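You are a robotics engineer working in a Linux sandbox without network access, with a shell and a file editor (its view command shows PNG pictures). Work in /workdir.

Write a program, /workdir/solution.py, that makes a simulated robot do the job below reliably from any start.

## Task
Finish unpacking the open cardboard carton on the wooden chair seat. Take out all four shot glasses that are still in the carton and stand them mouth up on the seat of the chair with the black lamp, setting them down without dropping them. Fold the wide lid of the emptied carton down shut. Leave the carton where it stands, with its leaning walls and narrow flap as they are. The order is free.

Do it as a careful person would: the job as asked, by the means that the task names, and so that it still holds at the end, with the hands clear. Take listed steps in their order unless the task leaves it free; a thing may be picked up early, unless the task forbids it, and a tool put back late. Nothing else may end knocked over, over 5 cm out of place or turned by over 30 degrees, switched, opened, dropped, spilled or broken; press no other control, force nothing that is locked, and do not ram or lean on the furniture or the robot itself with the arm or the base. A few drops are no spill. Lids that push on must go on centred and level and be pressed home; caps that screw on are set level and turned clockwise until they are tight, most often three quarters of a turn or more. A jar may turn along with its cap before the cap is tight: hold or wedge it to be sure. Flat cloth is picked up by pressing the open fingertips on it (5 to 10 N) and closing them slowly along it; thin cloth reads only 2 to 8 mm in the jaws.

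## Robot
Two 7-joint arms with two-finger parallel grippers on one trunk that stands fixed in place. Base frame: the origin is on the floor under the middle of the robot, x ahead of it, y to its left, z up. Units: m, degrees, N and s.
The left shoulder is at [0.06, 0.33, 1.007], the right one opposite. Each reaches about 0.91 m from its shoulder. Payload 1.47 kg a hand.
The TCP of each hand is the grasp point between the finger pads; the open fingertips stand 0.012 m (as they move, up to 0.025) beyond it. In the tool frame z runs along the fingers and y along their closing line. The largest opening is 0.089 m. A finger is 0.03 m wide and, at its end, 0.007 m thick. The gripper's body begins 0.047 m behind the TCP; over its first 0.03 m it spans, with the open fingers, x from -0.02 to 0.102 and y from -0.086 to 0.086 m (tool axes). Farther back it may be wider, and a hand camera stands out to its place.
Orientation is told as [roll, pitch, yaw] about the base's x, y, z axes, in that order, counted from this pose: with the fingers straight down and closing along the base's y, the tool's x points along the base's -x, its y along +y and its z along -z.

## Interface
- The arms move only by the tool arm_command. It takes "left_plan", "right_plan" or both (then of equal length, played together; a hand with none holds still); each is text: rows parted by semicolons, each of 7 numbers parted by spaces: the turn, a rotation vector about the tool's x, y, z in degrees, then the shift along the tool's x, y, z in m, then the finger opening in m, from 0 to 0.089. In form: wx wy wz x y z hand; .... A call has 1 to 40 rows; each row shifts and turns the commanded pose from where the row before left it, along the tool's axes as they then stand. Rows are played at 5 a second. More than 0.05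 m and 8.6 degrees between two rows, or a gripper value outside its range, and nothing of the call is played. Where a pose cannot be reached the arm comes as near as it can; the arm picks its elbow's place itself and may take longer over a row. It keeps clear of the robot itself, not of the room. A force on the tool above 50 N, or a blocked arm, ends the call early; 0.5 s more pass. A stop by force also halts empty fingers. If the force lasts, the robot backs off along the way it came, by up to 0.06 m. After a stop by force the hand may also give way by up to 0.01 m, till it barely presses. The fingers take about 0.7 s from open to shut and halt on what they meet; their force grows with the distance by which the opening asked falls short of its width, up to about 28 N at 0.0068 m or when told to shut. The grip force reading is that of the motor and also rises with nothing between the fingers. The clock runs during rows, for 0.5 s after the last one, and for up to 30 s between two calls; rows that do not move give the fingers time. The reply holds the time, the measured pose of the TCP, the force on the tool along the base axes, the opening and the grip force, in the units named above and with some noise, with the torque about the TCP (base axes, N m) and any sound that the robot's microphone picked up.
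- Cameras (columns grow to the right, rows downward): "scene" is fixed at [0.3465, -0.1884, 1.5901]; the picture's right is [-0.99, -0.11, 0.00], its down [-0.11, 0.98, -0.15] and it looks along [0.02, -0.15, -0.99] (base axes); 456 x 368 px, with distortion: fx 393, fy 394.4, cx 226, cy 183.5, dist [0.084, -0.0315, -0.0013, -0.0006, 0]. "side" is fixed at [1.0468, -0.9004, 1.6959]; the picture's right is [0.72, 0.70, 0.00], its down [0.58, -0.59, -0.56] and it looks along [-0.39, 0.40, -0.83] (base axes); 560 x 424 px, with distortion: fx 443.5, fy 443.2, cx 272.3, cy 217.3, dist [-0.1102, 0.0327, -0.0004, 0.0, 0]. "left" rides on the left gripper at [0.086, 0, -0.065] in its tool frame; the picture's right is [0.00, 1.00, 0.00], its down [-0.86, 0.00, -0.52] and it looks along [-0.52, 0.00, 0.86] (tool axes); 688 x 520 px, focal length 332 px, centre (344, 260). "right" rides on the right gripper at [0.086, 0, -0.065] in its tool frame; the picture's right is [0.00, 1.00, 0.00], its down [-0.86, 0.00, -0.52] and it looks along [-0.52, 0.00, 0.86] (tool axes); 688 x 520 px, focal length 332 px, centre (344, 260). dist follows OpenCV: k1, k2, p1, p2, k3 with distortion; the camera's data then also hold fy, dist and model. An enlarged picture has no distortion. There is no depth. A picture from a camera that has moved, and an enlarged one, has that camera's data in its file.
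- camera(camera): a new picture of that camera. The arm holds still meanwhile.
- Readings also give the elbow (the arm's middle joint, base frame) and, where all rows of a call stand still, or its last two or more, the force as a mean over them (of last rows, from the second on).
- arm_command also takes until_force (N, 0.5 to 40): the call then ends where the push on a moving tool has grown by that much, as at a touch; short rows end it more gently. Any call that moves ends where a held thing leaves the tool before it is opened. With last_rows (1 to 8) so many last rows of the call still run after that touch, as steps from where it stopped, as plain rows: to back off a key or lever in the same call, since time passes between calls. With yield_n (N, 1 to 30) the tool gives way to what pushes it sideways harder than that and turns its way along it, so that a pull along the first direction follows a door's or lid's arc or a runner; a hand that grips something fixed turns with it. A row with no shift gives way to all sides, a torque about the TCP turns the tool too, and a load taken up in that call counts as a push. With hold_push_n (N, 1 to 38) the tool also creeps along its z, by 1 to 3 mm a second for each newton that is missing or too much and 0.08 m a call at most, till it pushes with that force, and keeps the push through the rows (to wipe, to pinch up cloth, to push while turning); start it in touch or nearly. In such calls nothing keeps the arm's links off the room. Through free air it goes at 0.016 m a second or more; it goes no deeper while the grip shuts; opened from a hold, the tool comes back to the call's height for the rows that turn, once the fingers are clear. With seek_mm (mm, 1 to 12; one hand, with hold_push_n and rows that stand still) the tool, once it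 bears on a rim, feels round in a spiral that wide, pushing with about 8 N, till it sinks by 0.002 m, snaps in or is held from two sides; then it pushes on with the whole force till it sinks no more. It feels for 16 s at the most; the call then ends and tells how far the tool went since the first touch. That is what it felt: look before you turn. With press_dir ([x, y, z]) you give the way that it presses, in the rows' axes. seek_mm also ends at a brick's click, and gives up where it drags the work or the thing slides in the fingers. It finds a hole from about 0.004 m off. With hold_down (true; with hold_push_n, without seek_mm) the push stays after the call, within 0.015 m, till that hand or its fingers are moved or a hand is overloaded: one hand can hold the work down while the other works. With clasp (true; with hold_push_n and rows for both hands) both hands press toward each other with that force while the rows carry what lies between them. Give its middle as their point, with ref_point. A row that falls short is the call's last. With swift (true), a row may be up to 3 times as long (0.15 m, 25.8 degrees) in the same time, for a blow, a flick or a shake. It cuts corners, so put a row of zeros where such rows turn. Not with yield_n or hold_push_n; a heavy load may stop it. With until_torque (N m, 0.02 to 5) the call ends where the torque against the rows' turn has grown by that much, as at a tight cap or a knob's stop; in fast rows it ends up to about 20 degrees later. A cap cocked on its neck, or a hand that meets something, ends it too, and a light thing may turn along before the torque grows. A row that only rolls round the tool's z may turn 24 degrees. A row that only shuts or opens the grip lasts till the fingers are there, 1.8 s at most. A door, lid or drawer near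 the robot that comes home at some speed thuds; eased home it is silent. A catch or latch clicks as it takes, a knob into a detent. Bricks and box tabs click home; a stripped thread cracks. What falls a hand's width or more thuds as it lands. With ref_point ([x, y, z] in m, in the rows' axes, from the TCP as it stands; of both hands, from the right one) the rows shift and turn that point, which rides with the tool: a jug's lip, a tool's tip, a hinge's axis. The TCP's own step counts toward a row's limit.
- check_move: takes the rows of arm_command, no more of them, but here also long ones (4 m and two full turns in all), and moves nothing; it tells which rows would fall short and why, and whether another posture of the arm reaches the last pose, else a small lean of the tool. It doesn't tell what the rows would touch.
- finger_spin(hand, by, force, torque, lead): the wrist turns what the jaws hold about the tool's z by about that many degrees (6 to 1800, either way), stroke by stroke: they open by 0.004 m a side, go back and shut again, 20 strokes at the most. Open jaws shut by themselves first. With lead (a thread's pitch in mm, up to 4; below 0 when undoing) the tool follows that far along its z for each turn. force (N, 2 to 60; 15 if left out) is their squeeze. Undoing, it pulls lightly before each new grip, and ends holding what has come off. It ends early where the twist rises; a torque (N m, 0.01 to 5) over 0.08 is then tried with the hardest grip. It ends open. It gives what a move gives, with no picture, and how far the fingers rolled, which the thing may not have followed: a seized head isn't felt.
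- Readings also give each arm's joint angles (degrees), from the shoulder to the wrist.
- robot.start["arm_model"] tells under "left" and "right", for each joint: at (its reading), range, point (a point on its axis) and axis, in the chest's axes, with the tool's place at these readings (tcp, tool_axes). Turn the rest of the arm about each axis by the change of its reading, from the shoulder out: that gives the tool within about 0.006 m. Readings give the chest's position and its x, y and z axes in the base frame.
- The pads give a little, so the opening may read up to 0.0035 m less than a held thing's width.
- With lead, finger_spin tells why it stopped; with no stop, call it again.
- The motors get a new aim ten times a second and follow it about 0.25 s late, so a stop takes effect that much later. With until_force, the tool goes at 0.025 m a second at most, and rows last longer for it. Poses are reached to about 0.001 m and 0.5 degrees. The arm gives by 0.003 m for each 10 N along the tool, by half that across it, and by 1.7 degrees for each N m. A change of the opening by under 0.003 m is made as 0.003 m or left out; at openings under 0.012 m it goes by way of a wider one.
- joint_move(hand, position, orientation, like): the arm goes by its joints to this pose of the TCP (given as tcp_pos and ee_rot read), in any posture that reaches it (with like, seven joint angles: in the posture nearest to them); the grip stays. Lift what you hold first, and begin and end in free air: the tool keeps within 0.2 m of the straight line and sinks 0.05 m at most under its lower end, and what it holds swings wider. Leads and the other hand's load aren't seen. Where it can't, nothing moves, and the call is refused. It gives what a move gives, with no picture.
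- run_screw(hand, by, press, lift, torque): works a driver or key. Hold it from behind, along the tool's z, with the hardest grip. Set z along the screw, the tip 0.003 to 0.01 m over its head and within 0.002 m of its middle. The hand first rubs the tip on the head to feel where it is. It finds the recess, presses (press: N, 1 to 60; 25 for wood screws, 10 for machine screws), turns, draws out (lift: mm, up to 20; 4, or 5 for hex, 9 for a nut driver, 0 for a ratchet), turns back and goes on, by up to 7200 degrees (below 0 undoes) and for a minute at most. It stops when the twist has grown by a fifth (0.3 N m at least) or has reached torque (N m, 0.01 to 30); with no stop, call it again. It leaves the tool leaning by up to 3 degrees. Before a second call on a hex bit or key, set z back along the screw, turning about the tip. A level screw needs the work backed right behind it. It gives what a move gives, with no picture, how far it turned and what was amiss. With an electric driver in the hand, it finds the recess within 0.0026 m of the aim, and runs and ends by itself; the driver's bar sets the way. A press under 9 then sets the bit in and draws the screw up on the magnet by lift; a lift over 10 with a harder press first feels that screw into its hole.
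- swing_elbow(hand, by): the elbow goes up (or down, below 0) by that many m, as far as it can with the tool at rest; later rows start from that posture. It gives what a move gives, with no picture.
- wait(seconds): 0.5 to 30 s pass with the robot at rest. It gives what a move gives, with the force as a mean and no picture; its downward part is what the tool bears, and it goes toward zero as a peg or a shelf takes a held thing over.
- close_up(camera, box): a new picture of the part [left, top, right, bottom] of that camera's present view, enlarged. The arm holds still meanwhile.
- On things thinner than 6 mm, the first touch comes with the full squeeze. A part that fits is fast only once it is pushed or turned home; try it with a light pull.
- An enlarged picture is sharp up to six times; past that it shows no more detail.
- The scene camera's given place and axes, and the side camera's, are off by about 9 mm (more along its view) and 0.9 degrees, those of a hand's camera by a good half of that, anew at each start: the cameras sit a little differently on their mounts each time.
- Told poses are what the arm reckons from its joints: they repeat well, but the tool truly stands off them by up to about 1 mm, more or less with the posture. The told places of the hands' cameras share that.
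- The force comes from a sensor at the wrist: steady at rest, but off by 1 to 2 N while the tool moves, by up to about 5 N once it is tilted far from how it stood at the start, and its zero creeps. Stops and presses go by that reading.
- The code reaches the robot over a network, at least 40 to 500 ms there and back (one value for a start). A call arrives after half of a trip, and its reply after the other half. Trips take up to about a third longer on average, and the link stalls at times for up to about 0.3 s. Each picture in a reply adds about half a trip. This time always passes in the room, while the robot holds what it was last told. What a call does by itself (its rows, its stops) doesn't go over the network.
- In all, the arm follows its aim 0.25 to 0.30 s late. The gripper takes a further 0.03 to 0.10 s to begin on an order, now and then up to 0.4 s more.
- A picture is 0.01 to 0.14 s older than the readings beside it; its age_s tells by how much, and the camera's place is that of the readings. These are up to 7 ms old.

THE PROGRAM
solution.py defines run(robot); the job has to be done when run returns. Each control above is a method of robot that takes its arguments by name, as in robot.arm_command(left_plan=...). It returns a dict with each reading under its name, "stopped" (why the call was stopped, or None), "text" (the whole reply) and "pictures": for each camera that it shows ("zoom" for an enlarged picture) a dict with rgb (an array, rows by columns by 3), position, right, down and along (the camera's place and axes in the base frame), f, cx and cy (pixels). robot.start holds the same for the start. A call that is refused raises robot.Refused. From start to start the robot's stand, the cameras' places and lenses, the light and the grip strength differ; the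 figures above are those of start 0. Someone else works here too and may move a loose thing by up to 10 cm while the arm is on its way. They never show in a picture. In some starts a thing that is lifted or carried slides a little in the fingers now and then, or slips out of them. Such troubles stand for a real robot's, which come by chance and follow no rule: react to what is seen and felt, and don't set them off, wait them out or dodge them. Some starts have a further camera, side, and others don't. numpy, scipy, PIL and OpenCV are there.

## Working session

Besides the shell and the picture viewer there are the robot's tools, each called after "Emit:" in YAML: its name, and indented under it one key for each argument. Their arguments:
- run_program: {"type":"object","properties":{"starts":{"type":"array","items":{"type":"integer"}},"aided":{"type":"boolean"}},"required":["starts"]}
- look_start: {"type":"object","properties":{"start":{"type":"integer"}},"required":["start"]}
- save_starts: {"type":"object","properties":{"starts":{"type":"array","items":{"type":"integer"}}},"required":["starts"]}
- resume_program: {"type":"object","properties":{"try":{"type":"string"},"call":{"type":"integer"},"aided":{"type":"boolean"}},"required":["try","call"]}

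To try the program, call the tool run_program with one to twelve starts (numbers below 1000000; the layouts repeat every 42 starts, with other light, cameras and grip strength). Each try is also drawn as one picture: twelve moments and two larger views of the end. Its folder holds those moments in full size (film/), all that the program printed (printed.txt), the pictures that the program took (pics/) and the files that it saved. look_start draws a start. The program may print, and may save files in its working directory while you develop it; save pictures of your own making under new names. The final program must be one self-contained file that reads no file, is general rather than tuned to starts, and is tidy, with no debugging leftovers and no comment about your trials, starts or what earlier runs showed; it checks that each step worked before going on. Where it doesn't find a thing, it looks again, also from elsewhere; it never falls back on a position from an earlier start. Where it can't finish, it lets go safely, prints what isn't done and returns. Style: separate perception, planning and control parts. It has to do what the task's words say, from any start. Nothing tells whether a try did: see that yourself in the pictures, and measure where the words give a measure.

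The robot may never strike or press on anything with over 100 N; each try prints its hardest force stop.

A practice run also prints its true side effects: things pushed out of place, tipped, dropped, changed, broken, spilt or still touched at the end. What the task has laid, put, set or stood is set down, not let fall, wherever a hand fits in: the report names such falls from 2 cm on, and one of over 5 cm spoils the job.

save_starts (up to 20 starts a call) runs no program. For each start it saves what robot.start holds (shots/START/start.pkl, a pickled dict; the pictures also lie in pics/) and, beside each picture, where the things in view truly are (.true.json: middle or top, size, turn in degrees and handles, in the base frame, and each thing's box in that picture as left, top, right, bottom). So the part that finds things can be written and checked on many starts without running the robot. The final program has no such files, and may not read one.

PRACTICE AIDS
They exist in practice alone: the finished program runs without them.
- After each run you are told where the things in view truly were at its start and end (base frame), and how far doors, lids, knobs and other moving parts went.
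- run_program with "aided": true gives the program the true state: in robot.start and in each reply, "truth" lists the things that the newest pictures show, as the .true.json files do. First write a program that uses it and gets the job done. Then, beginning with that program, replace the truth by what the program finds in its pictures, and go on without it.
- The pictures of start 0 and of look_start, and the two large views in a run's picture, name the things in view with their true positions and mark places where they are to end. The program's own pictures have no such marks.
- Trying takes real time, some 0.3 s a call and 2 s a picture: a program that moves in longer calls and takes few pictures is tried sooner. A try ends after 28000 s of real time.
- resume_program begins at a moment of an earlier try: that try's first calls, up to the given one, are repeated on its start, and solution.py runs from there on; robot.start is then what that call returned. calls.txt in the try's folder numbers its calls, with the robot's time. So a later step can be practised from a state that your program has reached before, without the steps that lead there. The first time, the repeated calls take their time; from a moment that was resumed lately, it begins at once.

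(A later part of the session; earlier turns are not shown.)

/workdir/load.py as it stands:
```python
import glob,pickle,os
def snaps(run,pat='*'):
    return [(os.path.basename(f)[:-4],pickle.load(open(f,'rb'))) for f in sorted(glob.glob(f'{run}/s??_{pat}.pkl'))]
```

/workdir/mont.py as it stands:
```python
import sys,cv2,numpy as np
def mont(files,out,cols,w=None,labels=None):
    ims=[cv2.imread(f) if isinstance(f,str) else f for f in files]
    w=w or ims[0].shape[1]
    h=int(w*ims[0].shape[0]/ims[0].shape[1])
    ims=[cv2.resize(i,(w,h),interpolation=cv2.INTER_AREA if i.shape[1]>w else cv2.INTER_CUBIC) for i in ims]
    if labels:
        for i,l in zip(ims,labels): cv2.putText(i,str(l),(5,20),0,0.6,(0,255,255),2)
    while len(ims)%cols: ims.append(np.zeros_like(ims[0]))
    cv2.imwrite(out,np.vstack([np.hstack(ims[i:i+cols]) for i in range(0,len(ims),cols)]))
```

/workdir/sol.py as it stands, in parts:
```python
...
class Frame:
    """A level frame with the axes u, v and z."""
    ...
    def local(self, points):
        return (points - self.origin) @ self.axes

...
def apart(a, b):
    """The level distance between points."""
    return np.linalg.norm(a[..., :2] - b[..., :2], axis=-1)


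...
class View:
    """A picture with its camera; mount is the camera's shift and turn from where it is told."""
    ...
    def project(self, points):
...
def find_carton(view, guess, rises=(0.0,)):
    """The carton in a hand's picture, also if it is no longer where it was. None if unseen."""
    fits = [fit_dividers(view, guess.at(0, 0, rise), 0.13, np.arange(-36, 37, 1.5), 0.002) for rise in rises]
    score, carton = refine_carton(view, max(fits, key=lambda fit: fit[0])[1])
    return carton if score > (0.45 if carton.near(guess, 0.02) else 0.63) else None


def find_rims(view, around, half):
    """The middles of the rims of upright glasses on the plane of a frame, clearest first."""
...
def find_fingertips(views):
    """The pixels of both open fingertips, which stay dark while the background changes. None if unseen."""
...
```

Emit:
run_program:
  starts: [11,13,14,15,16,17,18,19,20,21,22,23]
  aided: true

```text
start 11: the program ran to its end; ended at 27 s after 24 calls; force stops 0; side effects: none; picture: runs/013_start11/film.png
truly, at the start (base frame, m): shot glass middle [0.342, 0.067, 0.484], turned 138.0 degrees; right chair seat top [0.739, -0.088, 0.45], turned -45.0 degrees; shot glass middle [0.487, -0.008, 0.484], turned -87.0 degrees; shot glass middle [0.416, 0.066, 0.484], turned 147.0 degrees; shot glass middle [0.413, -0.008, 0.484], turned 139.0 degrees; chair carton lid middle [0.501, 0.112, 0.581], turned to 72.0 degrees (shut 0.0, open 100.0); chair carton slotted tuck middle [0.314, -0.067, 0.537], turned to 0.0 degrees (shut 0.0, open 80.0); chair carton top flap middle [0.325, -0.056, 0.514], turned to 100.0 degrees (shut 0.0, open 100.0); chair carton back wall middle [0.498, 0.11, 0.485], turned to 14.0 degrees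 (shut 0.0, open 90.0); chair carton front wall middle [0.358, -0.025, 0.475], turned to 45.0 degrees (shut 0.0, open 90.0); left wooden chair middle [0.461, 0.286, 0.467], turned -45.0 degrees; chair carton middle [0.433, 0.048, 0.483], turned -46.0 degrees
truly, at the end (base frame, m): shot glass middle [0.342, 0.067, 0.484], turned 138.0 degrees; right chair seat top [0.739, -0.088, 0.45], turned -45.0 degrees; shot glass middle [0.487, -0.008, 0.484], turned -87.0 degrees; shot glass middle [0.416, 0.066, 0.484], turned 147.0 degrees; shot glass middle [0.413, -0.008, 0.484], turned 139.0 degrees; chair carton lid middle [0.501, 0.112, 0.581], turned to 72.0 degrees (shut 0.0, open 100.0); chair carton slotted tuck middle [0.314, -0.067, 0.537], turned to 0.0 degrees (shut 0.0, open 80.0); chair carton top flap middle [0.325, -0.056, 0.514], turned to 100.0 degrees (shut 0.0, open 100.0); chair carton middle [0.433, 0.048, 0.483], turned -46.0 degrees; chair carton front wall middle [0.358, -0.025, 0.475], turned to 45.0 degrees (shut 0.0, open 90.0); chair carton back wall middle [0.498, 0.11, 0.485], turned to 14.0 degrees (shut 0.0, open 90.0); lamp head middle [0.883, -0.134, 0.862], turned to -0.1 degrees (shut -20.0, open 70.0); right wooden chair middle [0.782, -0.032, 0.467], turned -45.0 degrees; lamp button middle [0.934, -0.083, 0.869], slid to -0.0 (shut 0.0, open 0.002); work lamp middle [0.898, -0.052, 0.662], turned -45.0 degrees
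truly, parts that move: chair carton lid turns from 0 (shut) to 100 (open) degrees: 72 at the start, 72 to 72 on the way, 72 at the end; chair carton slotted tuck turns from 0 (shut) to 80 (open) degrees: 0 at the start, 0 to 0 on the way, 0 at the end; chair carton top flap turns from 0 (shut) to 100 (open) degrees: 100 at the start, 100 to 100 on the way, 100 at the end; chair carton back wall turns from 0 (shut) to 90 (open) degrees: 14 at the start, 14 to 14 on the way, 14 at the end; chair carton front wall turns from 0 (shut) to 90 (open) degrees: 45 at the start, 45 to 45 on the way, 45 at the end; lamp head turns from -20 (shut) to 70 (open) degrees: -0.1 at the start, -0.1 to -0.1 on the way, -0.1 at the end; lamp button slides from 0 (shut) to 2 (open) mm: -0 at the start, -0 to -0 on the way, -0 at the end

start 13: the program ran to its end; ended at 27 s after 24 calls; force stops 0; side effects: none; picture: runs/013_start13/film.png
truly, at the start (base frame, m): shot glass middle [0.377, 0.031, 0.484], turned 138.0 degrees; right chair seat top [0.774, -0.123, 0.45], turned -45.0 degrees; shot glass middle [0.522, -0.043, 0.484], turned -87.0 degrees; shot glass middle [0.451, 0.031, 0.484], turned 147.0 degrees; shot glass middle [0.448, -0.043, 0.484], turned 139.0 degrees; chair carton lid middle [0.536, 0.077, 0.581], turned to 72.0 degrees (shut 0.0, open 100.0); chair carton slotted tuck middle [0.349, -0.102, 0.537], turned to 0.0 degrees (shut 0.0, open 80.0); chair carton top flap middle [0.361, -0.091, 0.514], turned to 100.0 degrees (shut 0.0, open 100.0); chair carton front wall middle [0.393, -0.06, 0.475], turned to 45.0 degrees (shut 0.0, open 90.0); chair carton middle [0.469, 0.012, 0.483], turned -46.0 degrees; chair carton back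 wall middle [0.534, 0.074, 0.485], turned to 14.0 degrees (shut 0.0, open 90.0); left wooden chair middle [0.496, 0.25, 0.467], turned -45.0 degrees
truly, at the end (base frame, m): shot glass middle [0.377, 0.031, 0.484], turned 138.0 degrees; right chair seat top [0.774, -0.123, 0.45], turned -45.0 degrees; shot glass middle [0.522, -0.043, 0.484], turned -87.0 degrees; shot glass middle [0.451, 0.031, 0.484], turned 147.0 degrees; shot glass middle [0.448, -0.043, 0.484], turned 139.0 degrees; chair carton lid middle [0.536, 0.077, 0.581], turned to 72.0 degrees (shut 0.0, open 100.0); chair carton slotted tuck middle [0.349, -0.102, 0.537], turned to 0.0 degrees (shut 0.0, open 80.0); chair carton top flap middle [0.361, -0.091, 0.514], turned to 100.0 degrees (shut 0.0, open 100.0); chair carton middle [0.469, 0.012, 0.483], turned -46.0 degrees; chair carton front wall middle [0.393, -0.06, 0.475], turned to 45.0 degrees (shut 0.0, open 90.0); chair carton back wall middle [0.534, 0.074, 0.485], turned to 14.0 degrees (shut 0.0, open 90.0); lamp head middle [0.918, -0.169, 0.862], turned to -0.1 degrees (shut -20.0, open 70.0); right wooden chair middle [0.817, -0.067, 0.467], turned -45.0 degrees; lamp button middle [0.969, -0.118, 0.869], slid to -0.0 (shut 0.0, open 0.002); work lamp middle [0.933, -0.088, 0.662], turned -45.0 degrees
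truly, parts that move: chair carton lid turns from 0 (shut) to 100 (open) degrees: 72 at the start, 72 to 72 on the way, 72 at the end; chair carton slotted tuck turns from 0 (shut) to 80 (open) degrees: 0 at the start, 0 to 0 on the way, 0 at the end; chair carton top flap turns from 0 (shut) to 100 (open) degrees: 100 at the start, 100 to 100 on the way, 100 at the end; chair carton front wall turns from 0 (shut) to 90 (open) degrees: 45 at the start, 45 to 45 on the way, 45 at the end; chair carton back wall turns from 0 (shut) to 90 (open) degrees: 14 at the start, 14 to 14 on the way, 14 at the end; lamp head turns from -20 (shut) to 70 (open) degrees: -0.1 at the start, -0.1 to -0.1 on the way, -0.1 at the end; lamp button slides from 0 (shut) to 2 (open) mm: -0 at the start, -0 to -0 on the way, -0 at the end

start 14: the program ran to its end; ended at 25 s after 24 calls; force stops 0; side effects: none; picture: runs/013_start14/film.png
truly, at the start (base frame, m): shot glass middle [0.342, 0.067, 0.484], turned 138.0 degrees; right chair seat top [0.739, -0.088, 0.45], turned -45.0 degrees; shot glass middle [0.487, -0.008, 0.484], turned -87.0 degrees; shot glass middle [0.416, 0.066, 0.484], turned 147.0 degrees; shot glass middle [0.413, -0.008, 0.484], turned 139.0 degrees; chair carton lid middle [0.501, 0.112, 0.581], turned to 72.0 degrees (shut 0.0, open 100.0); chair carton slotted tuck middle [0.314, -0.067, 0.537], turned to 0.0 degrees (shut 0.0, open 80.0); chair carton top flap middle [0.325, -0.056, 0.514], turned to 100.0 degrees (shut 0.0, open 100.0); chair carton front wall middle [0.358, -0.025, 0.475], turned to 45.0 degrees (shut 0.0, open 90.0); chair carton back wall middle [0.498, 0.11, 0.485], turned to 14.0 degrees (shut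 0.0, open 90.0); chair carton middle [0.433, 0.048, 0.483], turned -46.0 degrees
truly, at the end (base frame, m): shot glass middle [0.342, 0.067, 0.484], turned 138.0 degrees; right chair seat top [0.739, -0.088, 0.45], turned -45.0 degrees; shot glass middle [0.487, -0.008, 0.484], turned -87.0 degrees; shot glass middle [0.416, 0.066, 0.484], turned 147.0 degrees; shot glass middle [0.413, -0.008, 0.484], turned 139.0 degrees; chair carton lid middle [0.501, 0.112, 0.581], turned to 72.0 degrees (shut 0.0, open 100.0); chair carton slotted tuck middle [0.314, -0.067, 0.537], turned to 0.0 degrees (shut 0.0, open 80.0); chair carton top flap middle [0.325, -0.056, 0.514], turned to 100.0 degrees (shut 0.0, open 100.0); chair carton middle [0.433, 0.048, 0.483], turned -46.0 degrees; chair carton front wall middle [0.358, -0.025, 0.475], turned to 45.0 degrees (shut 0.0, open 90.0); chair carton back wall middle [0.498, 0.11, 0.485], turned to 14.0 degrees (shut 0.0, open 90.0); lamp head middle [0.883, -0.134, 0.862], turned to -0.1 degrees (shut -20.0, open 70.0); right wooden chair middle [0.782, -0.032, 0.467], turned -45.0 degrees; lamp button middle [0.934, -0.083, 0.869], slid to -0.0 (shut 0.0, open 0.002); work lamp middle [0.898, -0.052, 0.662], turned -45.0 degrees
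truly, parts that move: chair carton lid turns from 0 (shut) to 100 (open) degrees: 72 at the start, 72 to 72 on the way, 72 at the end; chair carton slotted tuck turns from 0 (shut) to 80 (open) degrees: 0 at the start, 0 to 0 on the way, 0 at the end; chair carton top flap turns from 0 (shut) to 100 (open) degrees: 100 at the start, 100 to 100 on the way, 100 at the end; chair carton front wall turns from 0 (shut) to 90 (open) degrees: 45 at the start, 45 to 45 on the way, 45 at the end; chair carton back wall turns from 0 (shut) to 90 (open) degrees: 14 at the start, 14 to 14 on the way, 14 at the end; lamp head turns from -20 (shut) to 70 (open) degrees: -0.1 at the start, -0.1 to -0.1 on the way, -0.1 at the end; lamp button slides from 0 (shut) to 2 (open) mm: -0 at the start, -0 to -0 on the way, -0 at the end

start 15: the program ran to its end; ended at 27 s after 24 calls; force stops 0; side effects: none; picture: runs/013_start15/film.png
truly, at the start (base frame, m): shot glass middle [0.339, -0.195, 0.484], turned 93.0 degrees; right chair seat top [0.51, -0.585, 0.45], turned -90.0 degrees; shot glass middle [0.389, -0.35, 0.484], turned -132.0 degrees; shot glass middle [0.391, -0.247, 0.484], turned 102.0 degrees; shot glass middle [0.336, -0.298, 0.484], turned 94.0 degrees; chair carton lid middle [0.484, -0.275, 0.581], turned to 72.0 degrees (shut 0.0, open 100.0); lamp head middle [0.579, -0.719, 0.862], turned to -0.1 degrees (shut -20.0, open 70.0); chair carton slotted tuck middle [0.224, -0.27, 0.537], turned to 0.0 degrees (shut 0.0, open 80.0); lamp button middle [0.651, -0.719, 0.869], slid to -0.0 (shut 0.0, open 0.002); chair carton middle [0.39, -0.273, 0.483], turned -91.0 degrees; chair carton back wall middle [0.48, -0.275, 0.485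], turned to 14.0 degrees (shut 0.0, open 90.0); chair carton top flap middle [0.24, -0.27, 0.514], turned to 100.0 degrees (shut 0.0, open 100.0); chair carton front wall middle [0.285, -0.271, 0.475], turned to 45.0 degrees (shut 0.0, open 90.0); right wooden chair middle [0.58, -0.576, 0.467], turned -90.0 degrees; work lamp middle [0.647, -0.672, 0.662], turned -90.0 degrees; left wooden chair middle [0.578, -0.124, 0.467], turned -90.0 degrees
truly, at the end (base frame, m): shot glass middle [0.339, -0.195, 0.484], turned 93.0 degrees; right chair seat top [0.51, -0.585, 0.45], turned -90.0 degrees; shot glass middle [0.389, -0.35, 0.484], turned -132.0 degrees; shot glass middle [0.391, -0.247, 0.484], turned 102.0 degrees; shot glass middle [0.336, -0.298, 0.484], turned 94.0 degrees; chair carton lid middle [0.484, -0.275, 0.581], turned to 72.0 degrees (shut 0.0, open 100.0); chair carton slotted tuck middle [0.224, -0.27, 0.537], turned to 0.0 degrees (shut 0.0, open 80.0); chair carton top flap middle [0.24, -0.27, 0.514], turned to 100.0 degrees (shut 0.0, open 100.0); chair carton middle [0.39, -0.273, 0.483], turned -91.0 degrees; chair carton front wall middle [0.285, -0.271, 0.475], turned to 45.0 degrees (shut 0.0, open 90.0); chair carton back wall middle [0.48, -0.275, 0.485], turned to 14.0 degrees (shut 0.0, open 90.0); lamp head middle [0.579, -0.719, 0.862], turned to -0.1 degrees (shut -20.0, open 70.0); right wooden chair middle [0.58, -0.576, 0.467], turned -90.0 degrees; lamp button middle [0.651, -0.719, 0.869], slid to -0.0 (shut 0.0, open 0.002); work lamp middle [0.647, -0.672, 0.662], turned -90.0 degrees
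truly, parts that move: chair carton lid turns from 0 (shut) to 100 (open) degrees: 72 at the start, 72 to 72 on the way, 72 at the end; lamp head turns from -20 (shut) to 70 (open) degrees: -0.1 at the start, -0.1 to -0.1 on the way, -0.1 at the end; chair carton slotted tuck turns from 0 (shut) to 80 (open) degrees: 0 at the start, 0 to 0 on the way, 0 at the end; lamp button slides from 0 (shut) to 2 (open) mm: -0 at the start, -0 to -0 on the way, -0 at the end; chair carton back wall turns from 0 (shut) to 90 (open) degrees: 14 at the start, 14 to 14 on the way, 14 at the end; chair carton top flap turns from 0 (shut) to 100 (open) degrees: 100 at the start, 100 to 100 on the way, 100 at the end; chair carton front wall turns from 0 (shut) to 90 (open) degrees: 45 at the start, 45 to 45 on the way, 45 at the end

start 16: the program ran to its end; ended at 26 s after 24 calls; force stops 0; side effects: none; picture: runs/013_start16/film.png
truly, at the start (base frame, m): shot glass middle [0.377, 0.031, 0.484], turned 138.0 degrees; right chair seat top [0.774, -0.123, 0.45], turned -45.0 degrees; shot glass middle [0.522, -0.043, 0.484], turned -87.0 degrees; shot glass middle [0.451, 0.031, 0.484], turned 147.0 degrees; shot glass middle [0.448, -0.043, 0.484], turned 139.0 degrees; chair carton lid middle [0.536, 0.077, 0.581], turned to 72.0 degrees (shut 0.0, open 100.0); chair carton slotted tuck middle [0.349, -0.102, 0.537], turned to 0.0 degrees (shut 0.0, open 80.0); chair carton top flap middle [0.361, -0.091, 0.514], turned to 100.0 degrees (shut 0.0, open 100.0); chair carton back wall middle [0.534, 0.074, 0.485], turned to 14.0 degrees (shut 0.0, open 90.0); chair carton middle [0.469, 0.012, 0.483], turned -46.0 degrees; chair carton front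 wall middle [0.393, -0.06, 0.475], turned to 45.0 degrees (shut 0.0, open 90.0); left wooden chair middle [0.496, 0.25, 0.467], turned -45.0 degrees; lamp head middle [0.918, -0.169, 0.862], turned to -0.1 degrees (shut -20.0, open 70.0)
truly, at the end (base frame, m): shot glass middle [0.377, 0.031, 0.484], turned 138.0 degrees; right chair seat top [0.774, -0.123, 0.45], turned -45.0 degrees; shot glass middle [0.522, -0.043, 0.484], turned -87.0 degrees; shot glass middle [0.451, 0.031, 0.484], turned 147.0 degrees; shot glass middle [0.448, -0.043, 0.484], turned 139.0 degrees; chair carton lid middle [0.536, 0.077, 0.581], turned to 72.0 degrees (shut 0.0, open 100.0); chair carton slotted tuck middle [0.349, -0.102, 0.537], turned to 0.0 degrees (shut 0.0, open 80.0); chair carton top flap middle [0.361, -0.091, 0.514], turned to 100.0 degrees (shut 0.0, open 100.0); chair carton middle [0.469, 0.012, 0.483], turned -46.0 degrees; chair carton front wall middle [0.393, -0.06, 0.475], turned to 45.0 degrees (shut 0.0, open 90.0); chair carton back wall middle [0.534, 0.074, 0.485], turned to 14.0 degrees (shut 0.0, open 90.0); lamp head middle [0.918, -0.169, 0.862], turned to -0.1 degrees (shut -20.0, open 70.0); right wooden chair middle [0.817, -0.067, 0.467], turned -45.0 degrees; lamp button middle [0.969, -0.118, 0.869], slid to -0.0 (shut 0.0, open 0.002); work lamp middle [0.933, -0.088, 0.662], turned -45.0 degrees
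truly, parts that move: chair carton lid turns from 0 (shut) to 100 (open) degrees: 72 at the start, 72 to 72 on the way, 72 at the end; chair carton slotted tuck turns from 0 (shut) to 80 (open) degrees: 0 at the start, 0 to 0 on the way, 0 at the end; chair carton top flap turns from 0 (shut) to 100 (open) degrees: 100 at the start, 100 to 100 on the way, 100 at the end; chair carton back wall turns from 0 (shut) to 90 (open) degrees: 14 at the start, 14 to 14 on the way, 14 at the end; chair carton front wall turns from 0 (shut) to 90 (open) degrees: 45 at the start, 45 to 45 on the way, 45 at the end; lamp head turns from -20 (shut) to 70 (open) degrees: -0.1 at the start, -0.1 to -0.1 on the way, -0.1 at the end; lamp button slides from 0 (shut) to 2 (open) mm: -0 at the start, -0 to -0 on the way, -0 at the end

start 17: the program ran to its end; ended at 30 s after 24 calls; force stops 0; side effects: none; picture: runs/013_start17/film.png
truly, at the start (base frame, m): shot glass middle [0.342, 0.067, 0.484], turned 138.0 degrees; right chair seat top [0.739, -0.088, 0.45], turned -45.0 degrees; shot glass middle [0.487, -0.008, 0.484], turned -87.0 degrees; shot glass middle [0.416, 0.066, 0.484], turned 147.0 degrees; shot glass middle [0.413, -0.008, 0.484], turned 139.0 degrees; chair carton lid middle [0.501, 0.112, 0.581], turned to 72.0 degrees (shut 0.0, open 100.0); chair carton slotted tuck middle [0.314, -0.067, 0.537], turned to 0.0 degrees (shut 0.0, open 80.0); chair carton top flap middle [0.325, -0.056, 0.514], turned to 100.0 degrees (shut 0.0, open 100.0); chair carton front wall middle [0.358, -0.025, 0.475], turned to 45.0 degrees (shut 0.0, open 90.0); chair carton middle [0.433, 0.048, 0.483], turned -46.0 degrees; lamp head middle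 [0.883, -0.134, 0.862], turned to -0.1 degrees (shut -20.0, open 70.0); chair carton back wall middle [0.498, 0.11, 0.485], turned to 14.0 degrees (shut 0.0, open 90.0); left wooden chair middle [0.461, 0.286, 0.467], turned -45.0 degrees
truly, at the end (base frame, m): shot glass middle [0.342, 0.067, 0.484], turned 138.0 degrees; right chair seat top [0.739, -0.088, 0.45], turned -45.0 degrees; shot glass middle [0.487, -0.008, 0.484], turned -87.0 degrees; shot glass middle [0.416, 0.066, 0.484], turned 147.0 degrees; shot glass middle [0.413, -0.008, 0.484], turned 139.0 degrees; chair carton lid middle [0.501, 0.112, 0.581], turned to 72.0 degrees (shut 0.0, open 100.0); chair carton slotted tuck middle [0.314, -0.067, 0.537], turned to 0.0 degrees (shut 0.0, open 80.0); chair carton top flap middle [0.325, -0.056, 0.514], turned to 100.0 degrees (shut 0.0, open 100.0); chair carton middle [0.433, 0.048, 0.483], turned -46.0 degrees; chair carton front wall middle [0.358, -0.025, 0.475], turned to 45.0 degrees (shut 0.0, open 90.0); chair carton back wall middle [0.498, 0.11, 0.485], turned to 14.0 degrees (shut 0.0, open 90.0); lamp head middle [0.883, -0.134, 0.862], turned to -0.1 degrees (shut -20.0, open 70.0); right wooden chair middle [0.782, -0.032, 0.467], turned -45.0 degrees; lamp button middle [0.934, -0.083, 0.869], slid to -0.0 (shut 0.0, open 0.002); work lamp middle [0.898, -0.052, 0.662], turned -45.0 degrees
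truly, parts that move: chair carton lid turns from 0 (shut) to 100 (open) degrees: 72 at the start, 72 to 72 on the way, 72 at the end; chair carton slotted tuck turns from 0 (shut) to 80 (open) degrees: 0 at the start, 0 to 0 on the way, 0 at the end; chair carton top flap turns from 0 (shut) to 100 (open) degrees: 100 at the start, 100 to 100 on the way, 100 at the end; chair carton front wall turns from 0 (shut) to 90 (open) degrees: 45 at the start, 45 to 45 on the way, 45 at the end; lamp head turns from -20 (shut) to 70 (open) degrees: -0.1 at the start, -0.1 to -0.1 on the way, -0.1 at the end; chair carton back wall turns from 0 (shut) to 90 (open) degrees: 14 at the start, 14 to 14 on the way, 14 at the end; lamp button slides from 0 (shut) to 2 (open) mm: -0 at the start, -0 to -0 on the way, -0 at the end

start 18: the program ran to its end; ended at 31 s after 24 calls; force stops 0; side effects: none; picture: runs/013_start18/film.png
truly, at the start (base frame, m): shot glass middle [0.339, -0.195, 0.484], turned 93.0 degrees; right chair seat top [0.51, -0.585, 0.45], turned -90.0 degrees; shot glass middle [0.389, -0.35, 0.484], turned -132.0 degrees; shot glass middle [0.391, -0.247, 0.484], turned 102.0 degrees; shot glass middle [0.336, -0.298, 0.484], turned 94.0 degrees; chair carton lid middle [0.484, -0.275, 0.581], turned to 72.0 degrees (shut 0.0, open 100.0); lamp head middle [0.58, -0.719, 0.862], turned to -0.1 degrees (shut -20.0, open 70.0); lamp button middle [0.651, -0.719, 0.869], slid to -0.0 (shut 0.0, open 0.002); chair carton slotted tuck middle [0.224, -0.27, 0.537], turned to 0.0 degrees (shut 0.0, open 80.0); chair carton top flap middle [0.24, -0.27, 0.514], turned to 100.0 degrees (shut 0.0, open 100.0); chair carton middle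 [0.39, -0.273, 0.483], turned -91.0 degrees; chair carton back wall middle [0.48, -0.275, 0.485], turned to 14.0 degrees (shut 0.0, open 90.0); chair carton front wall middle [0.285, -0.271, 0.475], turned to 45.0 degrees (shut 0.0, open 90.0); left wooden chair middle [0.578, -0.124, 0.467], turned -90.0 degrees; right wooden chair middle [0.58, -0.576, 0.467], turned -90.0 degrees
truly, at the end (base frame, m): shot glass middle [0.339, -0.195, 0.484], turned 93.0 degrees; right chair seat top [0.51, -0.585, 0.45], turned -90.0 degrees; shot glass middle [0.389, -0.35, 0.484], turned -132.0 degrees; shot glass middle [0.391, -0.247, 0.484], turned 102.0 degrees; shot glass middle [0.336, -0.298, 0.484], turned 94.0 degrees; chair carton lid middle [0.484, -0.275, 0.581], turned to 72.0 degrees (shut 0.0, open 100.0); chair carton slotted tuck middle [0.224, -0.27, 0.537], turned to 0.0 degrees (shut 0.0, open 80.0); chair carton top flap middle [0.24, -0.27, 0.514], turned to 100.0 degrees (shut 0.0, open 100.0); chair carton middle [0.39, -0.273, 0.483], turned -91.0 degrees; chair carton front wall middle [0.285, -0.271, 0.475], turned to 45.0 degrees (shut 0.0, open 90.0); chair carton back wall middle [0.48, -0.275, 0.485], turned to 14.0 degrees (shut 0.0, open 90.0); lamp head middle [0.58, -0.719, 0.862], turned to -0.1 degrees (shut -20.0, open 70.0); right wooden chair middle [0.58, -0.576, 0.467], turned -90.0 degrees; lamp button middle [0.651, -0.719, 0.869], slid to -0.0 (shut 0.0, open 0.002); work lamp middle [0.647, -0.672, 0.662], turned -90.0 degrees
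truly, parts that move: chair carton lid turns from 0 (shut) to 100 (open) degrees: 72 at the start, 72 to 72 on the way, 72 at the end; lamp head turns from -20 (shut) to 70 (open) degrees: -0.1 at the start, -0.1 to -0.1 on the way, -0.1 at the end; lamp button slides from 0 (shut) to 2 (open) mm: -0 at the start, -0 to -0 on the way, -0 at the end; chair carton slotted tuck turns from 0 (shut) to 80 (open) degrees: 0 at the start, 0 to 0 on the way, 0 at the end; chair carton top flap turns from 0 (shut) to 100 (open) degrees: 100 at the start, 100 to 100 on the way, 100 at the end; chair carton back wall turns from 0 (shut) to 90 (open) degrees: 14 at the start, 14 to 14 on the way, 14 at the end; chair carton front wall turns from 0 (shut) to 90 (open) degrees: 45 at the start, 45 to 45 on the way, 45 at the end

start 19: the program ran to its end; ended at 38 s after 24 calls; force stops 0; side effects: none; picture: runs/013_start19/film.png
truly, at the start (base frame, m): shot glass middle [0.377, 0.031, 0.484], turned 138.0 degrees; right chair seat top [0.774, -0.123, 0.45], turned -45.0 degrees; shot glass middle [0.522, -0.043, 0.484], turned -87.0 degrees; shot glass middle [0.451, 0.031, 0.484], turned 147.0 degrees; shot glass middle [0.448, -0.043, 0.484], turned 139.0 degrees; chair carton lid middle [0.536, 0.077, 0.581], turned to 72.0 degrees (shut 0.0, open 100.0); chair carton slotted tuck middle [0.349, -0.102, 0.537], turned to 0.0 degrees (shut 0.0, open 80.0); chair carton top flap middle [0.361, -0.091, 0.514], turned to 100.0 degrees (shut 0.0, open 100.0); chair carton back wall middle [0.534, 0.074, 0.485], turned to 14.0 degrees (shut 0.0, open 90.0); chair carton front wall middle [0.393, -0.06, 0.475], turned to 45.0 degrees (shut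 0.0, open 90.0); left wooden chair middle [0.496, 0.25, 0.467], turned -45.0 degrees; chair carton middle [0.469, 0.012, 0.483], turned -46.0 degrees
truly, at the end (base frame, m): shot glass middle [0.377, 0.031, 0.484], turned 138.0 degrees; right chair seat top [0.774, -0.123, 0.45], turned -45.0 degrees; shot glass middle [0.522, -0.043, 0.484], turned -87.0 degrees; shot glass middle [0.451, 0.031, 0.484], turned 147.0 degrees; shot glass middle [0.448, -0.043, 0.484], turned 139.0 degrees; chair carton lid middle [0.536, 0.077, 0.581], turned to 72.0 degrees (shut 0.0, open 100.0); chair carton slotted tuck middle [0.349, -0.102, 0.537], turned to 0.0 degrees (shut 0.0, open 80.0); chair carton top flap middle [0.361, -0.091, 0.514], turned to 100.0 degrees (shut 0.0, open 100.0); chair carton middle [0.469, 0.012, 0.483], turned -46.0 degrees; chair carton front wall middle [0.393, -0.06, 0.475], turned to 45.0 degrees (shut 0.0, open 90.0); chair carton back wall middle [0.534, 0.074, 0.485], turned to 14.0 degrees (shut 0.0, open 90.0); lamp head middle [0.918, -0.169, 0.862], turned to -0.1 degrees (shut -20.0, open 70.0); right wooden chair middle [0.817, -0.067, 0.467], turned -45.0 degrees; lamp button middle [0.969, -0.118, 0.869], slid to -0.0 (shut 0.0, open 0.002); work lamp middle [0.933, -0.088, 0.662], turned -45.0 degrees
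truly, parts that move: chair carton lid turns from 0 (shut) to 100 (open) degrees: 72 at the start, 72 to 72 on the way, 72 at the end; chair carton slotted tuck turns from 0 (shut) to 80 (open) degrees: 0 at the start, 0 to 0 on the way, 0 at the end; chair carton top flap turns from 0 (shut) to 100 (open) degrees: 100 at the start, 100 to 100 on the way, 100 at the end; chair carton back wall turns from 0 (shut) to 90 (open) degrees: 14 at the start, 14 to 14 on the way, 14 at the end; chair carton front wall turns from 0 (shut) to 90 (open) degrees: 45 at the start, 45 to 45 on the way, 45 at the end; lamp head turns from -20 (shut) to 70 (open) degrees: -0.1 at the start, -0.1 to -0.1 on the way, -0.1 at the end; lamp button slides from 0 (shut) to 2 (open) mm: -0 at the start, -0 to -0 on the way, -0 at the end

start 20: the program ran to its end; ended at 29 s after 24 calls; force stops 0; side effects: none; picture: runs/013_start20/film.png
truly, at the start (base frame, m): shot glass middle [0.342, 0.067, 0.484], turned 138.0 degrees; right chair seat top [0.739, -0.088, 0.45], turned -45.0 degrees; shot glass middle [0.487, -0.008, 0.484], turned -87.0 degrees; shot glass middle [0.416, 0.066, 0.484], turned 147.0 degrees; shot glass middle [0.413, -0.008, 0.484], turned 139.0 degrees; chair carton lid middle [0.501, 0.112, 0.581], turned to 72.0 degrees (shut 0.0, open 100.0); lamp head middle [0.883, -0.134, 0.862], turned to -0.1 degrees (shut -20.0, open 70.0); lamp button middle [0.934, -0.083, 0.869], slid to -0.0 (shut 0.0, open 0.002); chair carton slotted tuck middle [0.314, -0.067, 0.537], turned to 0.0 degrees (shut 0.0, open 80.0); chair carton back wall middle [0.498, 0.11, 0.485], turned to 14.0 degrees (shut 0.0, open 90.0); chair carton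 top flap middle [0.325, -0.056, 0.514], turned to 100.0 degrees (shut 0.0, open 100.0); left wooden chair middle [0.461, 0.286, 0.467], turned -45.0 degrees
truly, at the end (base frame, m): shot glass middle [0.342, 0.067, 0.484], turned 138.0 degrees; right chair seat top [0.739, -0.088, 0.45], turned -45.0 degrees; shot glass middle [0.487, -0.008, 0.484], turned -87.0 degrees; shot glass middle [0.416, 0.066, 0.484], turned 147.0 degrees; shot glass middle [0.413, -0.008, 0.484], turned 139.0 degrees; chair carton lid middle [0.501, 0.112, 0.581], turned to 72.0 degrees (shut 0.0, open 100.0); chair carton slotted tuck middle [0.314, -0.067, 0.537], turned to 0.0 degrees (shut 0.0, open 80.0); chair carton top flap middle [0.325, -0.056, 0.514], turned to 100.0 degrees (shut 0.0, open 100.0); chair carton middle [0.433, 0.048, 0.483], turned -46.0 degrees; chair carton front wall middle [0.358, -0.025, 0.475], turned to 45.0 degrees (shut 0.0, open 90.0); chair carton back wall middle [0.498, 0.11, 0.485], turned to 14.0 degrees (shut 0.0, open 90.0); lamp head middle [0.883, -0.134, 0.862], turned to -0.1 degrees (shut -20.0, open 70.0); right wooden chair middle [0.782, -0.032, 0.467], turned -45.0 degrees; lamp button middle [0.934, -0.083, 0.869], slid to -0.0 (shut 0.0, open 0.002); work lamp middle [0.898, -0.052, 0.662], turned -45.0 degrees
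truly, parts that move: chair carton lid turns from 0 (shut) to 100 (open) degrees: 72 at the start, 72 to 72 on the way, 72 at the end; lamp head turns from -20 (shut) to 70 (open) degrees: -0.1 at the start, -0.1 to -0.1 on the way, -0.1 at the end; lamp button slides from 0 (shut) to 2 (open) mm: -0 at the start, -0 to -0 on the way, -0 at the end; chair carton slotted tuck turns from 0 (shut) to 80 (open) degrees: 0 at the start, 0 to 0 on the way, 0 at the end; chair carton back wall turns from 0 (shut) to 90 (open) degrees: 14 at the start, 14 to 14 on the way, 14 at the end; chair carton top flap turns from 0 (shut) to 100 (open) degrees: 100 at the start, 100 to 100 on the way, 100 at the end; chair carton front wall turns from 0 (shut) to 90 (open) degrees: 45 at the start, 45 to 45 on the way, 45 at the end

start 21: the program ran to its end; ended at 27 s after 24 calls; force stops 0; side effects: none; picture: runs/013_start21/film.png
truly, at the start (base frame, m): shot glass middle [0.377, 0.031, 0.484], turned 138.0 degrees; right chair seat top [0.774, -0.123, 0.45], turned -45.0 degrees; shot glass middle [0.522, -0.043, 0.484], turned -87.0 degrees; shot glass middle [0.451, 0.031, 0.484], turned 147.0 degrees; shot glass middle [0.448, -0.043, 0.484], turned 139.0 degrees; chair carton lid middle [0.536, 0.077, 0.581], turned to 72.0 degrees (shut 0.0, open 100.0); lamp head middle [0.918, -0.169, 0.862], turned to -0.1 degrees (shut -20.0, open 70.0); chair carton back wall middle [0.534, 0.074, 0.485], turned to 14.0 degrees (shut 0.0, open 90.0); left wooden chair middle [0.496, 0.25, 0.467], turned -45.0 degrees; lamp button middle [0.969, -0.118, 0.869], slid to -0.0 (shut 0.0, open 0.002)
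truly, at the end (base frame, m): shot glass middle [0.377, 0.031, 0.484], turned 138.0 degrees; right chair seat top [0.774, -0.123, 0.45], turned -45.0 degrees; shot glass middle [0.522, -0.043, 0.484], turned -87.0 degrees; shot glass middle [0.451, 0.031, 0.484], turned 147.0 degrees; shot glass middle [0.448, -0.043, 0.484], turned 139.0 degrees; chair carton lid middle [0.536, 0.077, 0.581], turned to 72.0 degrees (shut 0.0, open 100.0); chair carton slotted tuck middle [0.349, -0.102, 0.537], turned to 0.0 degrees (shut 0.0, open 80.0); chair carton top flap middle [0.361, -0.091, 0.514], turned to 100.0 degrees (shut 0.0, open 100.0); chair carton middle [0.469, 0.012, 0.483], turned -46.0 degrees; chair carton front wall middle [0.393, -0.06, 0.475], turned to 45.0 degrees (shut 0.0, open 90.0); chair carton back wall middle [0.534, 0.074, 0.485], turned to 14.0 degrees (shut 0.0, open 90.0); lamp head middle [0.918, -0.169, 0.862], turned to -0.1 degrees (shut -20.0, open 70.0); right wooden chair middle [0.817, -0.067, 0.467], turned -45.0 degrees; lamp button middle [0.969, -0.118, 0.869], slid to -0.0 (shut 0.0, open 0.002); work lamp middle [0.933, -0.088, 0.662], turned -45.0 degrees
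truly, parts that move: chair carton lid turns from 0 (shut) to 100 (open) degrees: 72 at the start, 72 to 72 on the way, 72 at the end; lamp head turns from -20 (shut) to 70 (open) degrees: -0.1 at the start, -0.1 to -0.1 on the way, -0.1 at the end; chair carton back wall turns from 0 (shut) to 90 (open) degrees: 14 at the start, 14 to 14 on the way, 14 at the end; lamp button slides from 0 (shut) to 2 (open) mm: -0 at the start, -0 to -0 on the way, -0 at the end; chair carton slotted tuck turns from 0 (shut) to 80 (open) degrees: 0 at the start, 0 to 0 on the way, 0 at the end; chair carton top flap turns from 0 (shut) to 100 (open) degrees: 100 at the start, 100 to 100 on the way, 100 at the end; chair carton front wall turns from 0 (shut) to 90 (open) degrees: 45 at the start, 45 to 45 on the way, 45 at the end

start 22: the program ran to its end; ended at 24 s after 24 calls; force stops 0; side effects: none; picture: runs/013_start22/film.png
truly, at the start (base frame, m): shot glass middle [0.342, 0.067, 0.484], turned 138.0 degrees; right chair seat top [0.739, -0.088, 0.45], turned -45.0 degrees; shot glass middle [0.487, -0.008, 0.484], turned -87.0 degrees; shot glass middle [0.416, 0.066, 0.484], turned 147.0 degrees; shot glass middle [0.413, -0.008, 0.484], turned 139.0 degrees; chair carton lid middle [0.501, 0.112, 0.581], turned to 72.0 degrees (shut 0.0, open 100.0); lamp head middle [0.883, -0.134, 0.862], turned to -0.1 degrees (shut -20.0, open 70.0); lamp button middle [0.934, -0.083, 0.869], slid to -0.0 (shut 0.0, open 0.002); chair carton slotted tuck middle [0.314, -0.067, 0.537], turned to 0.0 degrees (shut 0.0, open 80.0); chair carton top flap middle [0.325, -0.056, 0.514], turned to 100.0 degrees (shut 0.0, open 100.0); woven tray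 middle [0.99, -0.396, 0.752], turned -43.0 degrees; chair carton back wall middle [0.498, 0.11, 0.485], turned to 14.0 degrees (shut 0.0, open 90.0); left wooden chair middle [0.461, 0.286, 0.467], turned -45.0 degrees; chair carton front wall middle [0.358, -0.025, 0.475], turned to 45.0 degrees (shut 0.0, open 90.0)
truly, at the end (base frame, m): shot glass middle [0.342, 0.067, 0.484], turned 138.0 degrees; right chair seat top [0.739, -0.088, 0.45], turned -45.0 degrees; shot glass middle [0.487, -0.008, 0.484], turned -87.0 degrees; shot glass middle [0.416, 0.066, 0.484], turned 147.0 degrees; shot glass middle [0.413, -0.008, 0.484], turned 139.0 degrees; chair carton lid middle [0.501, 0.112, 0.581], turned to 72.0 degrees (shut 0.0, open 100.0); chair carton slotted tuck middle [0.314, -0.067, 0.537], turned to 0.0 degrees (shut 0.0, open 80.0); chair carton top flap middle [0.325, -0.056, 0.514], turned to 100.0 degrees (shut 0.0, open 100.0); chair carton middle [0.433, 0.048, 0.483], turned -46.0 degrees; chair carton front wall middle [0.358, -0.025, 0.475], turned to 45.0 degrees (shut 0.0, open 90.0); chair carton back wall middle [0.498, 0.11, 0.485], turned to 14.0 degrees (shut 0.0, open 90.0); lamp head middle [0.883, -0.134, 0.862], turned to -0.1 degrees (shut -20.0, open 70.0); right wooden chair middle [0.782, -0.032, 0.467], turned -45.0 degrees; lamp button middle [0.934, -0.083, 0.869], slid to -0.0 (shut 0.0, open 0.002); work lamp middle [0.898, -0.052, 0.662], turned -45.0 degrees
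truly, parts that move: chair carton lid turns from 0 (shut) to 100 (open) degrees: 72 at the start, 72 to 72 on the way, 72 at the end; lamp head turns from -20 (shut) to 70 (open) degrees: -0.1 at the start, -0.1 to -0.1 on the way, -0.1 at the end; lamp button slides from 0 (shut) to 2 (open) mm: -0 at the start, -0 to -0 on the way, -0 at the end; chair carton slotted tuck turns from 0 (shut) to 80 (open) degrees: 0 at the start, 0 to 0 on the way, 0 at the end; chair carton top flap turns from 0 (shut) to 100 (open) degrees: 100 at the start, 100 to 100 on the way, 100 at the end; chair carton back wall turns from 0 (shut) to 90 (open) degrees: 14 at the start, 14 to 14 on the way, 14 at the end; chair carton front wall turns from 0 (shut) to 90 (open) degrees: 45 at the start, 45 to 45 on the way, 45 at the end

start 23: the program ran to its end; ended at 27 s after 24 calls; force stops 0; side effects: none; picture: runs/013_start23/film.png
truly, at the start (base frame, m): shot glass middle [0.377, 0.031, 0.484], turned 138.0 degrees; right chair seat top [0.774, -0.123, 0.45], turned -45.0 degrees; shot glass middle [0.522, -0.043, 0.484], turned -87.0 degrees; shot glass middle [0.451, 0.031, 0.484], turned 147.0 degrees; shot glass middle [0.448, -0.043, 0.484], turned 139.0 degrees; chair carton lid middle [0.536, 0.077, 0.581], turned to 72.0 degrees (shut 0.0, open 100.0); chair carton slotted tuck middle [0.349, -0.102, 0.537], turned to 0.0 degrees (shut 0.0, open 80.0); chair carton top flap middle [0.361, -0.091, 0.514], turned to 100.0 degrees (shut 0.0, open 100.0); chair carton front wall middle [0.393, -0.06, 0.475], turned to 45.0 degrees (shut 0.0, open 90.0); chair carton middle [0.469, 0.012, 0.483], turned -46.0 degrees; chair carton back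 wall middle [0.534, 0.074, 0.485], turned to 14.0 degrees (shut 0.0, open 90.0); left wooden chair middle [0.496, 0.25, 0.467], turned -45.0 degrees
truly, at the end (base frame, m): shot glass middle [0.377, 0.031, 0.484], turned 138.0 degrees; right chair seat top [0.774, -0.123, 0.45], turned -45.0 degrees; shot glass middle [0.522, -0.043, 0.484], turned -87.0 degrees; shot glass middle [0.451, 0.031, 0.484], turned 147.0 degrees; shot glass middle [0.448, -0.043, 0.484], turned 139.0 degrees; chair carton lid middle [0.536, 0.077, 0.581], turned to 72.0 degrees (shut 0.0, open 100.0); chair carton slotted tuck middle [0.349, -0.102, 0.537], turned to 0.0 degrees (shut 0.0, open 80.0); chair carton top flap middle [0.361, -0.091, 0.514], turned to 100.0 degrees (shut 0.0, open 100.0); chair carton middle [0.469, 0.012, 0.483], turned -46.0 degrees; chair carton front wall middle [0.393, -0.06, 0.475], turned to 45.0 degrees (shut 0.0, open 90.0); chair carton back wall middle [0.534, 0.074, 0.485], turned to 14.0 degrees (shut 0.0, open 90.0); lamp head middle [0.918, -0.169, 0.862], turned to -0.1 degrees (shut -20.0, open 70.0); right wooden chair middle [0.817, -0.067, 0.467], turned -45.0 degrees; lamp button middle [0.969, -0.118, 0.869], slid to -0.0 (shut 0.0, open 0.002); work lamp middle [0.933, -0.088, 0.662], turned -45.0 degrees
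truly, parts that move: chair carton lid turns from 0 (shut) to 100 (open) degrees: 72 at the start, 72 to 72 on the way, 72 at the end; chair carton slotted tuck turns from 0 (shut) to 80 (open) degrees: 0 at the start, 0 to 0 on the way, 0 at the end; chair carton top flap turns from 0 (shut) to 100 (open) degrees: 100 at the start, 100 to 100 on the way, 100 at the end; chair carton front wall turns from 0 (shut) to 90 (open) degrees: 45 at the start, 45 to 45 on the way, 45 at the end; chair carton back wall turns from 0 (shut) to 90 (open) degrees: 14 at the start, 14 to 14 on the way, 14 at the end; lamp head turns from -20 (shut) to 70 (open) degrees: -0.1 at the start, -0.1 to -0.1 on the way, -0.1 at the end; lamp button slides from 0 (shut) to 2 (open) mm: -0 at the start, -0 to -0 on the way, -0 at the end
```

```bash
cd /workdir && cat > d13.py <<'E'
from sol import *
from load import *
from mont import *
import sol
np.set_printoptions(suppress=True,precision=1,linewidth=200)
K13=(11,13,14,15,16,17,18,19,20,21,22,23)
def data(s):
    S={n[4:]:p for n,p in snaps(f'runs/013_start{s}')}
    F=Frame(*S['high']['C']);G=np.array([t['centre'] for t in S['high']['truth'] if t['name']=='shot glass']);G[:,2]=0.516
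    return S,F,G
E
cat > t24.py <<'E'
from d13 import *
OUT={}
for s in K13:
    S,F,G=data(s)
    V={n:View(p) for n,p in S.items()}
    C=find_carton(V['high'],F,np.arange(-0.024,0.025,0.006))
    tips=find_fingertips([V[n] for n in ('steep','close','high','seat')])
    obs={}
    for n in V:
        if n=='seat':continue
        obs[n]=[]
        for r in find_rims(V[n],C,(0.09,0.1)):
            i=np.argmin(apart(G,r));obs[n].append((i,np.array(V[n].project(r)),apart(G,r)[i]))
    OUT[s]=(C.origin,tips,obs)
    print(s,F.local(C.origin)*1000,tips.ravel(),{n:(len(o),round(max([x[2] for x in o]+[0])*1000)) for n,o in obs.items()},[n for n in S if not S[n]['ok']],flush=True)
pickle.dump(OUT,open('obs13.pkl','wb'))
E
python t24.py
```

```text
11 [-1.2  6.2  6. ] [162.1 329.  501.6 331.5] {'high': (4, 7), 'steep': (4, 3), 'front': (3, 3), 'back': (4, 4), 'far': (4, 3), 'behind': (4, 5), 'close': (4, 7), 'near': (3, 7), 'near4': (4, 8)} []
13 [-3.1  3.6  0. ] [183.5 311.5 499.8 312.5] {'high': (4, 5), 'steep': (4, 5), 'front': (3, 4), 'back': (4, 5), 'far': (4, 4), 'behind': (4, 5), 'close': (4, 6), 'near': (3, 6), 'near4': (4, 8)} []
14 [-2.2 -4.5  0. ] [181.6 333.5 491.8 332.2] {'high': (3, 6), 'steep': (4, 5), 'front': (3, 6), 'back': (4, 4), 'far': (4, 7), 'behind': (4, 3), 'close': (4, 4), 'near': (4, 5), 'near4': (4, 3)} []
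15 [-1.6  9.1 12. ] [151.1 344.2 528.  344.2] {'high': (4, 10), 'steep': (4, 2), 'front': (3, 3), 'back': (4, 3), 'far': (4, 4), 'behind': (4, 2), 'close': (4, 9), 'near': (3, 9), 'near4': (4, 10)} []
16 [4.1 9.  6. ] [183.9 317.2 534.  320. ] {'high': (3, 11), 'steep': (4, 8), 'front': (3, 9), 'back': (4, 8), 'far': (4, 8), 'behind': (4, 7), 'close': (4, 11), 'near': (3, 10), 'near4': (4, 11)} []
17 [ 5. -3.  0.] [198.9 353.5 514.9 351.5] {'high': (4, 5), 'steep': (4, 7), 'front': (3, 6), 'back': (4, 7), 'far': (4, 6), 'behind': (4, 7), 'close': (4, 8), 'near': (4, 9), 'near4': (4, 9)} []
18 [5.8 0.5 0. ] [201.1 338.8 529.4 337.5] {'high': (4, 6), 'steep': (4, 7), 'front': (3, 8), 'back': (4, 6), 'far': (4, 5), 'behind': (4, 6), 'close': (4, 6), 'near': (3, 7), 'near4': (4, 8)} []
19 [-4.2  6.6 12. ] [164.4 333.  509.9 332. ] {'high': (4, 9), 'steep': (4, 3), 'front': (3, 5), 'back': (4, 3), 'far': (5, 45), 'behind': (4, 5), 'close': (4, 9), 'near': (3, 11), 'near4': (4, 14)} []
20 [2.6 1.2 6. ] [190.4 339.8 527.4 339.8] {'high': (4, 4), 'steep': (4, 4), 'front': (3, 4), 'back': (4, 3), 'far': (4, 4), 'behind': (4, 3), 'close': (4, 5), 'near': (3, 4), 'near4': (4, 4)} []
21 [-0.2 -0.1  0. ] [191.2 330.5 501.2 330.8] {'high': (4, 1), 'steep': (4, 2), 'front': (3, 2), 'back': (4, 2), 'far': (4, 3), 'behind': (4, 2), 'close': (4, 2), 'near': (4, 4), 'near4': (4, 2)} []
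22 [-0.5  6.2  6. ] [176.8 325.5 524.  325.8] {'high': (4, 7), 'steep': (4, 3), 'front': (3, 4), 'back': (4, 4), 'far': (4, 4), 'behind': (4, 3), 'close': (4, 7), 'near': (3, 8), 'near4': (4, 9)} []
23 [-6.4 -4.5  0. ] [171.2 335.2 475.  338. ] {'high': (4, 10), 'steep': (4, 7), 'front': (3, 9), 'back': (3, 5), 'far': (4, 8), 'behind': (4, 9), 'close': (4, 9), 'near': (4, 7), 'near4': (4, 8)} []
```

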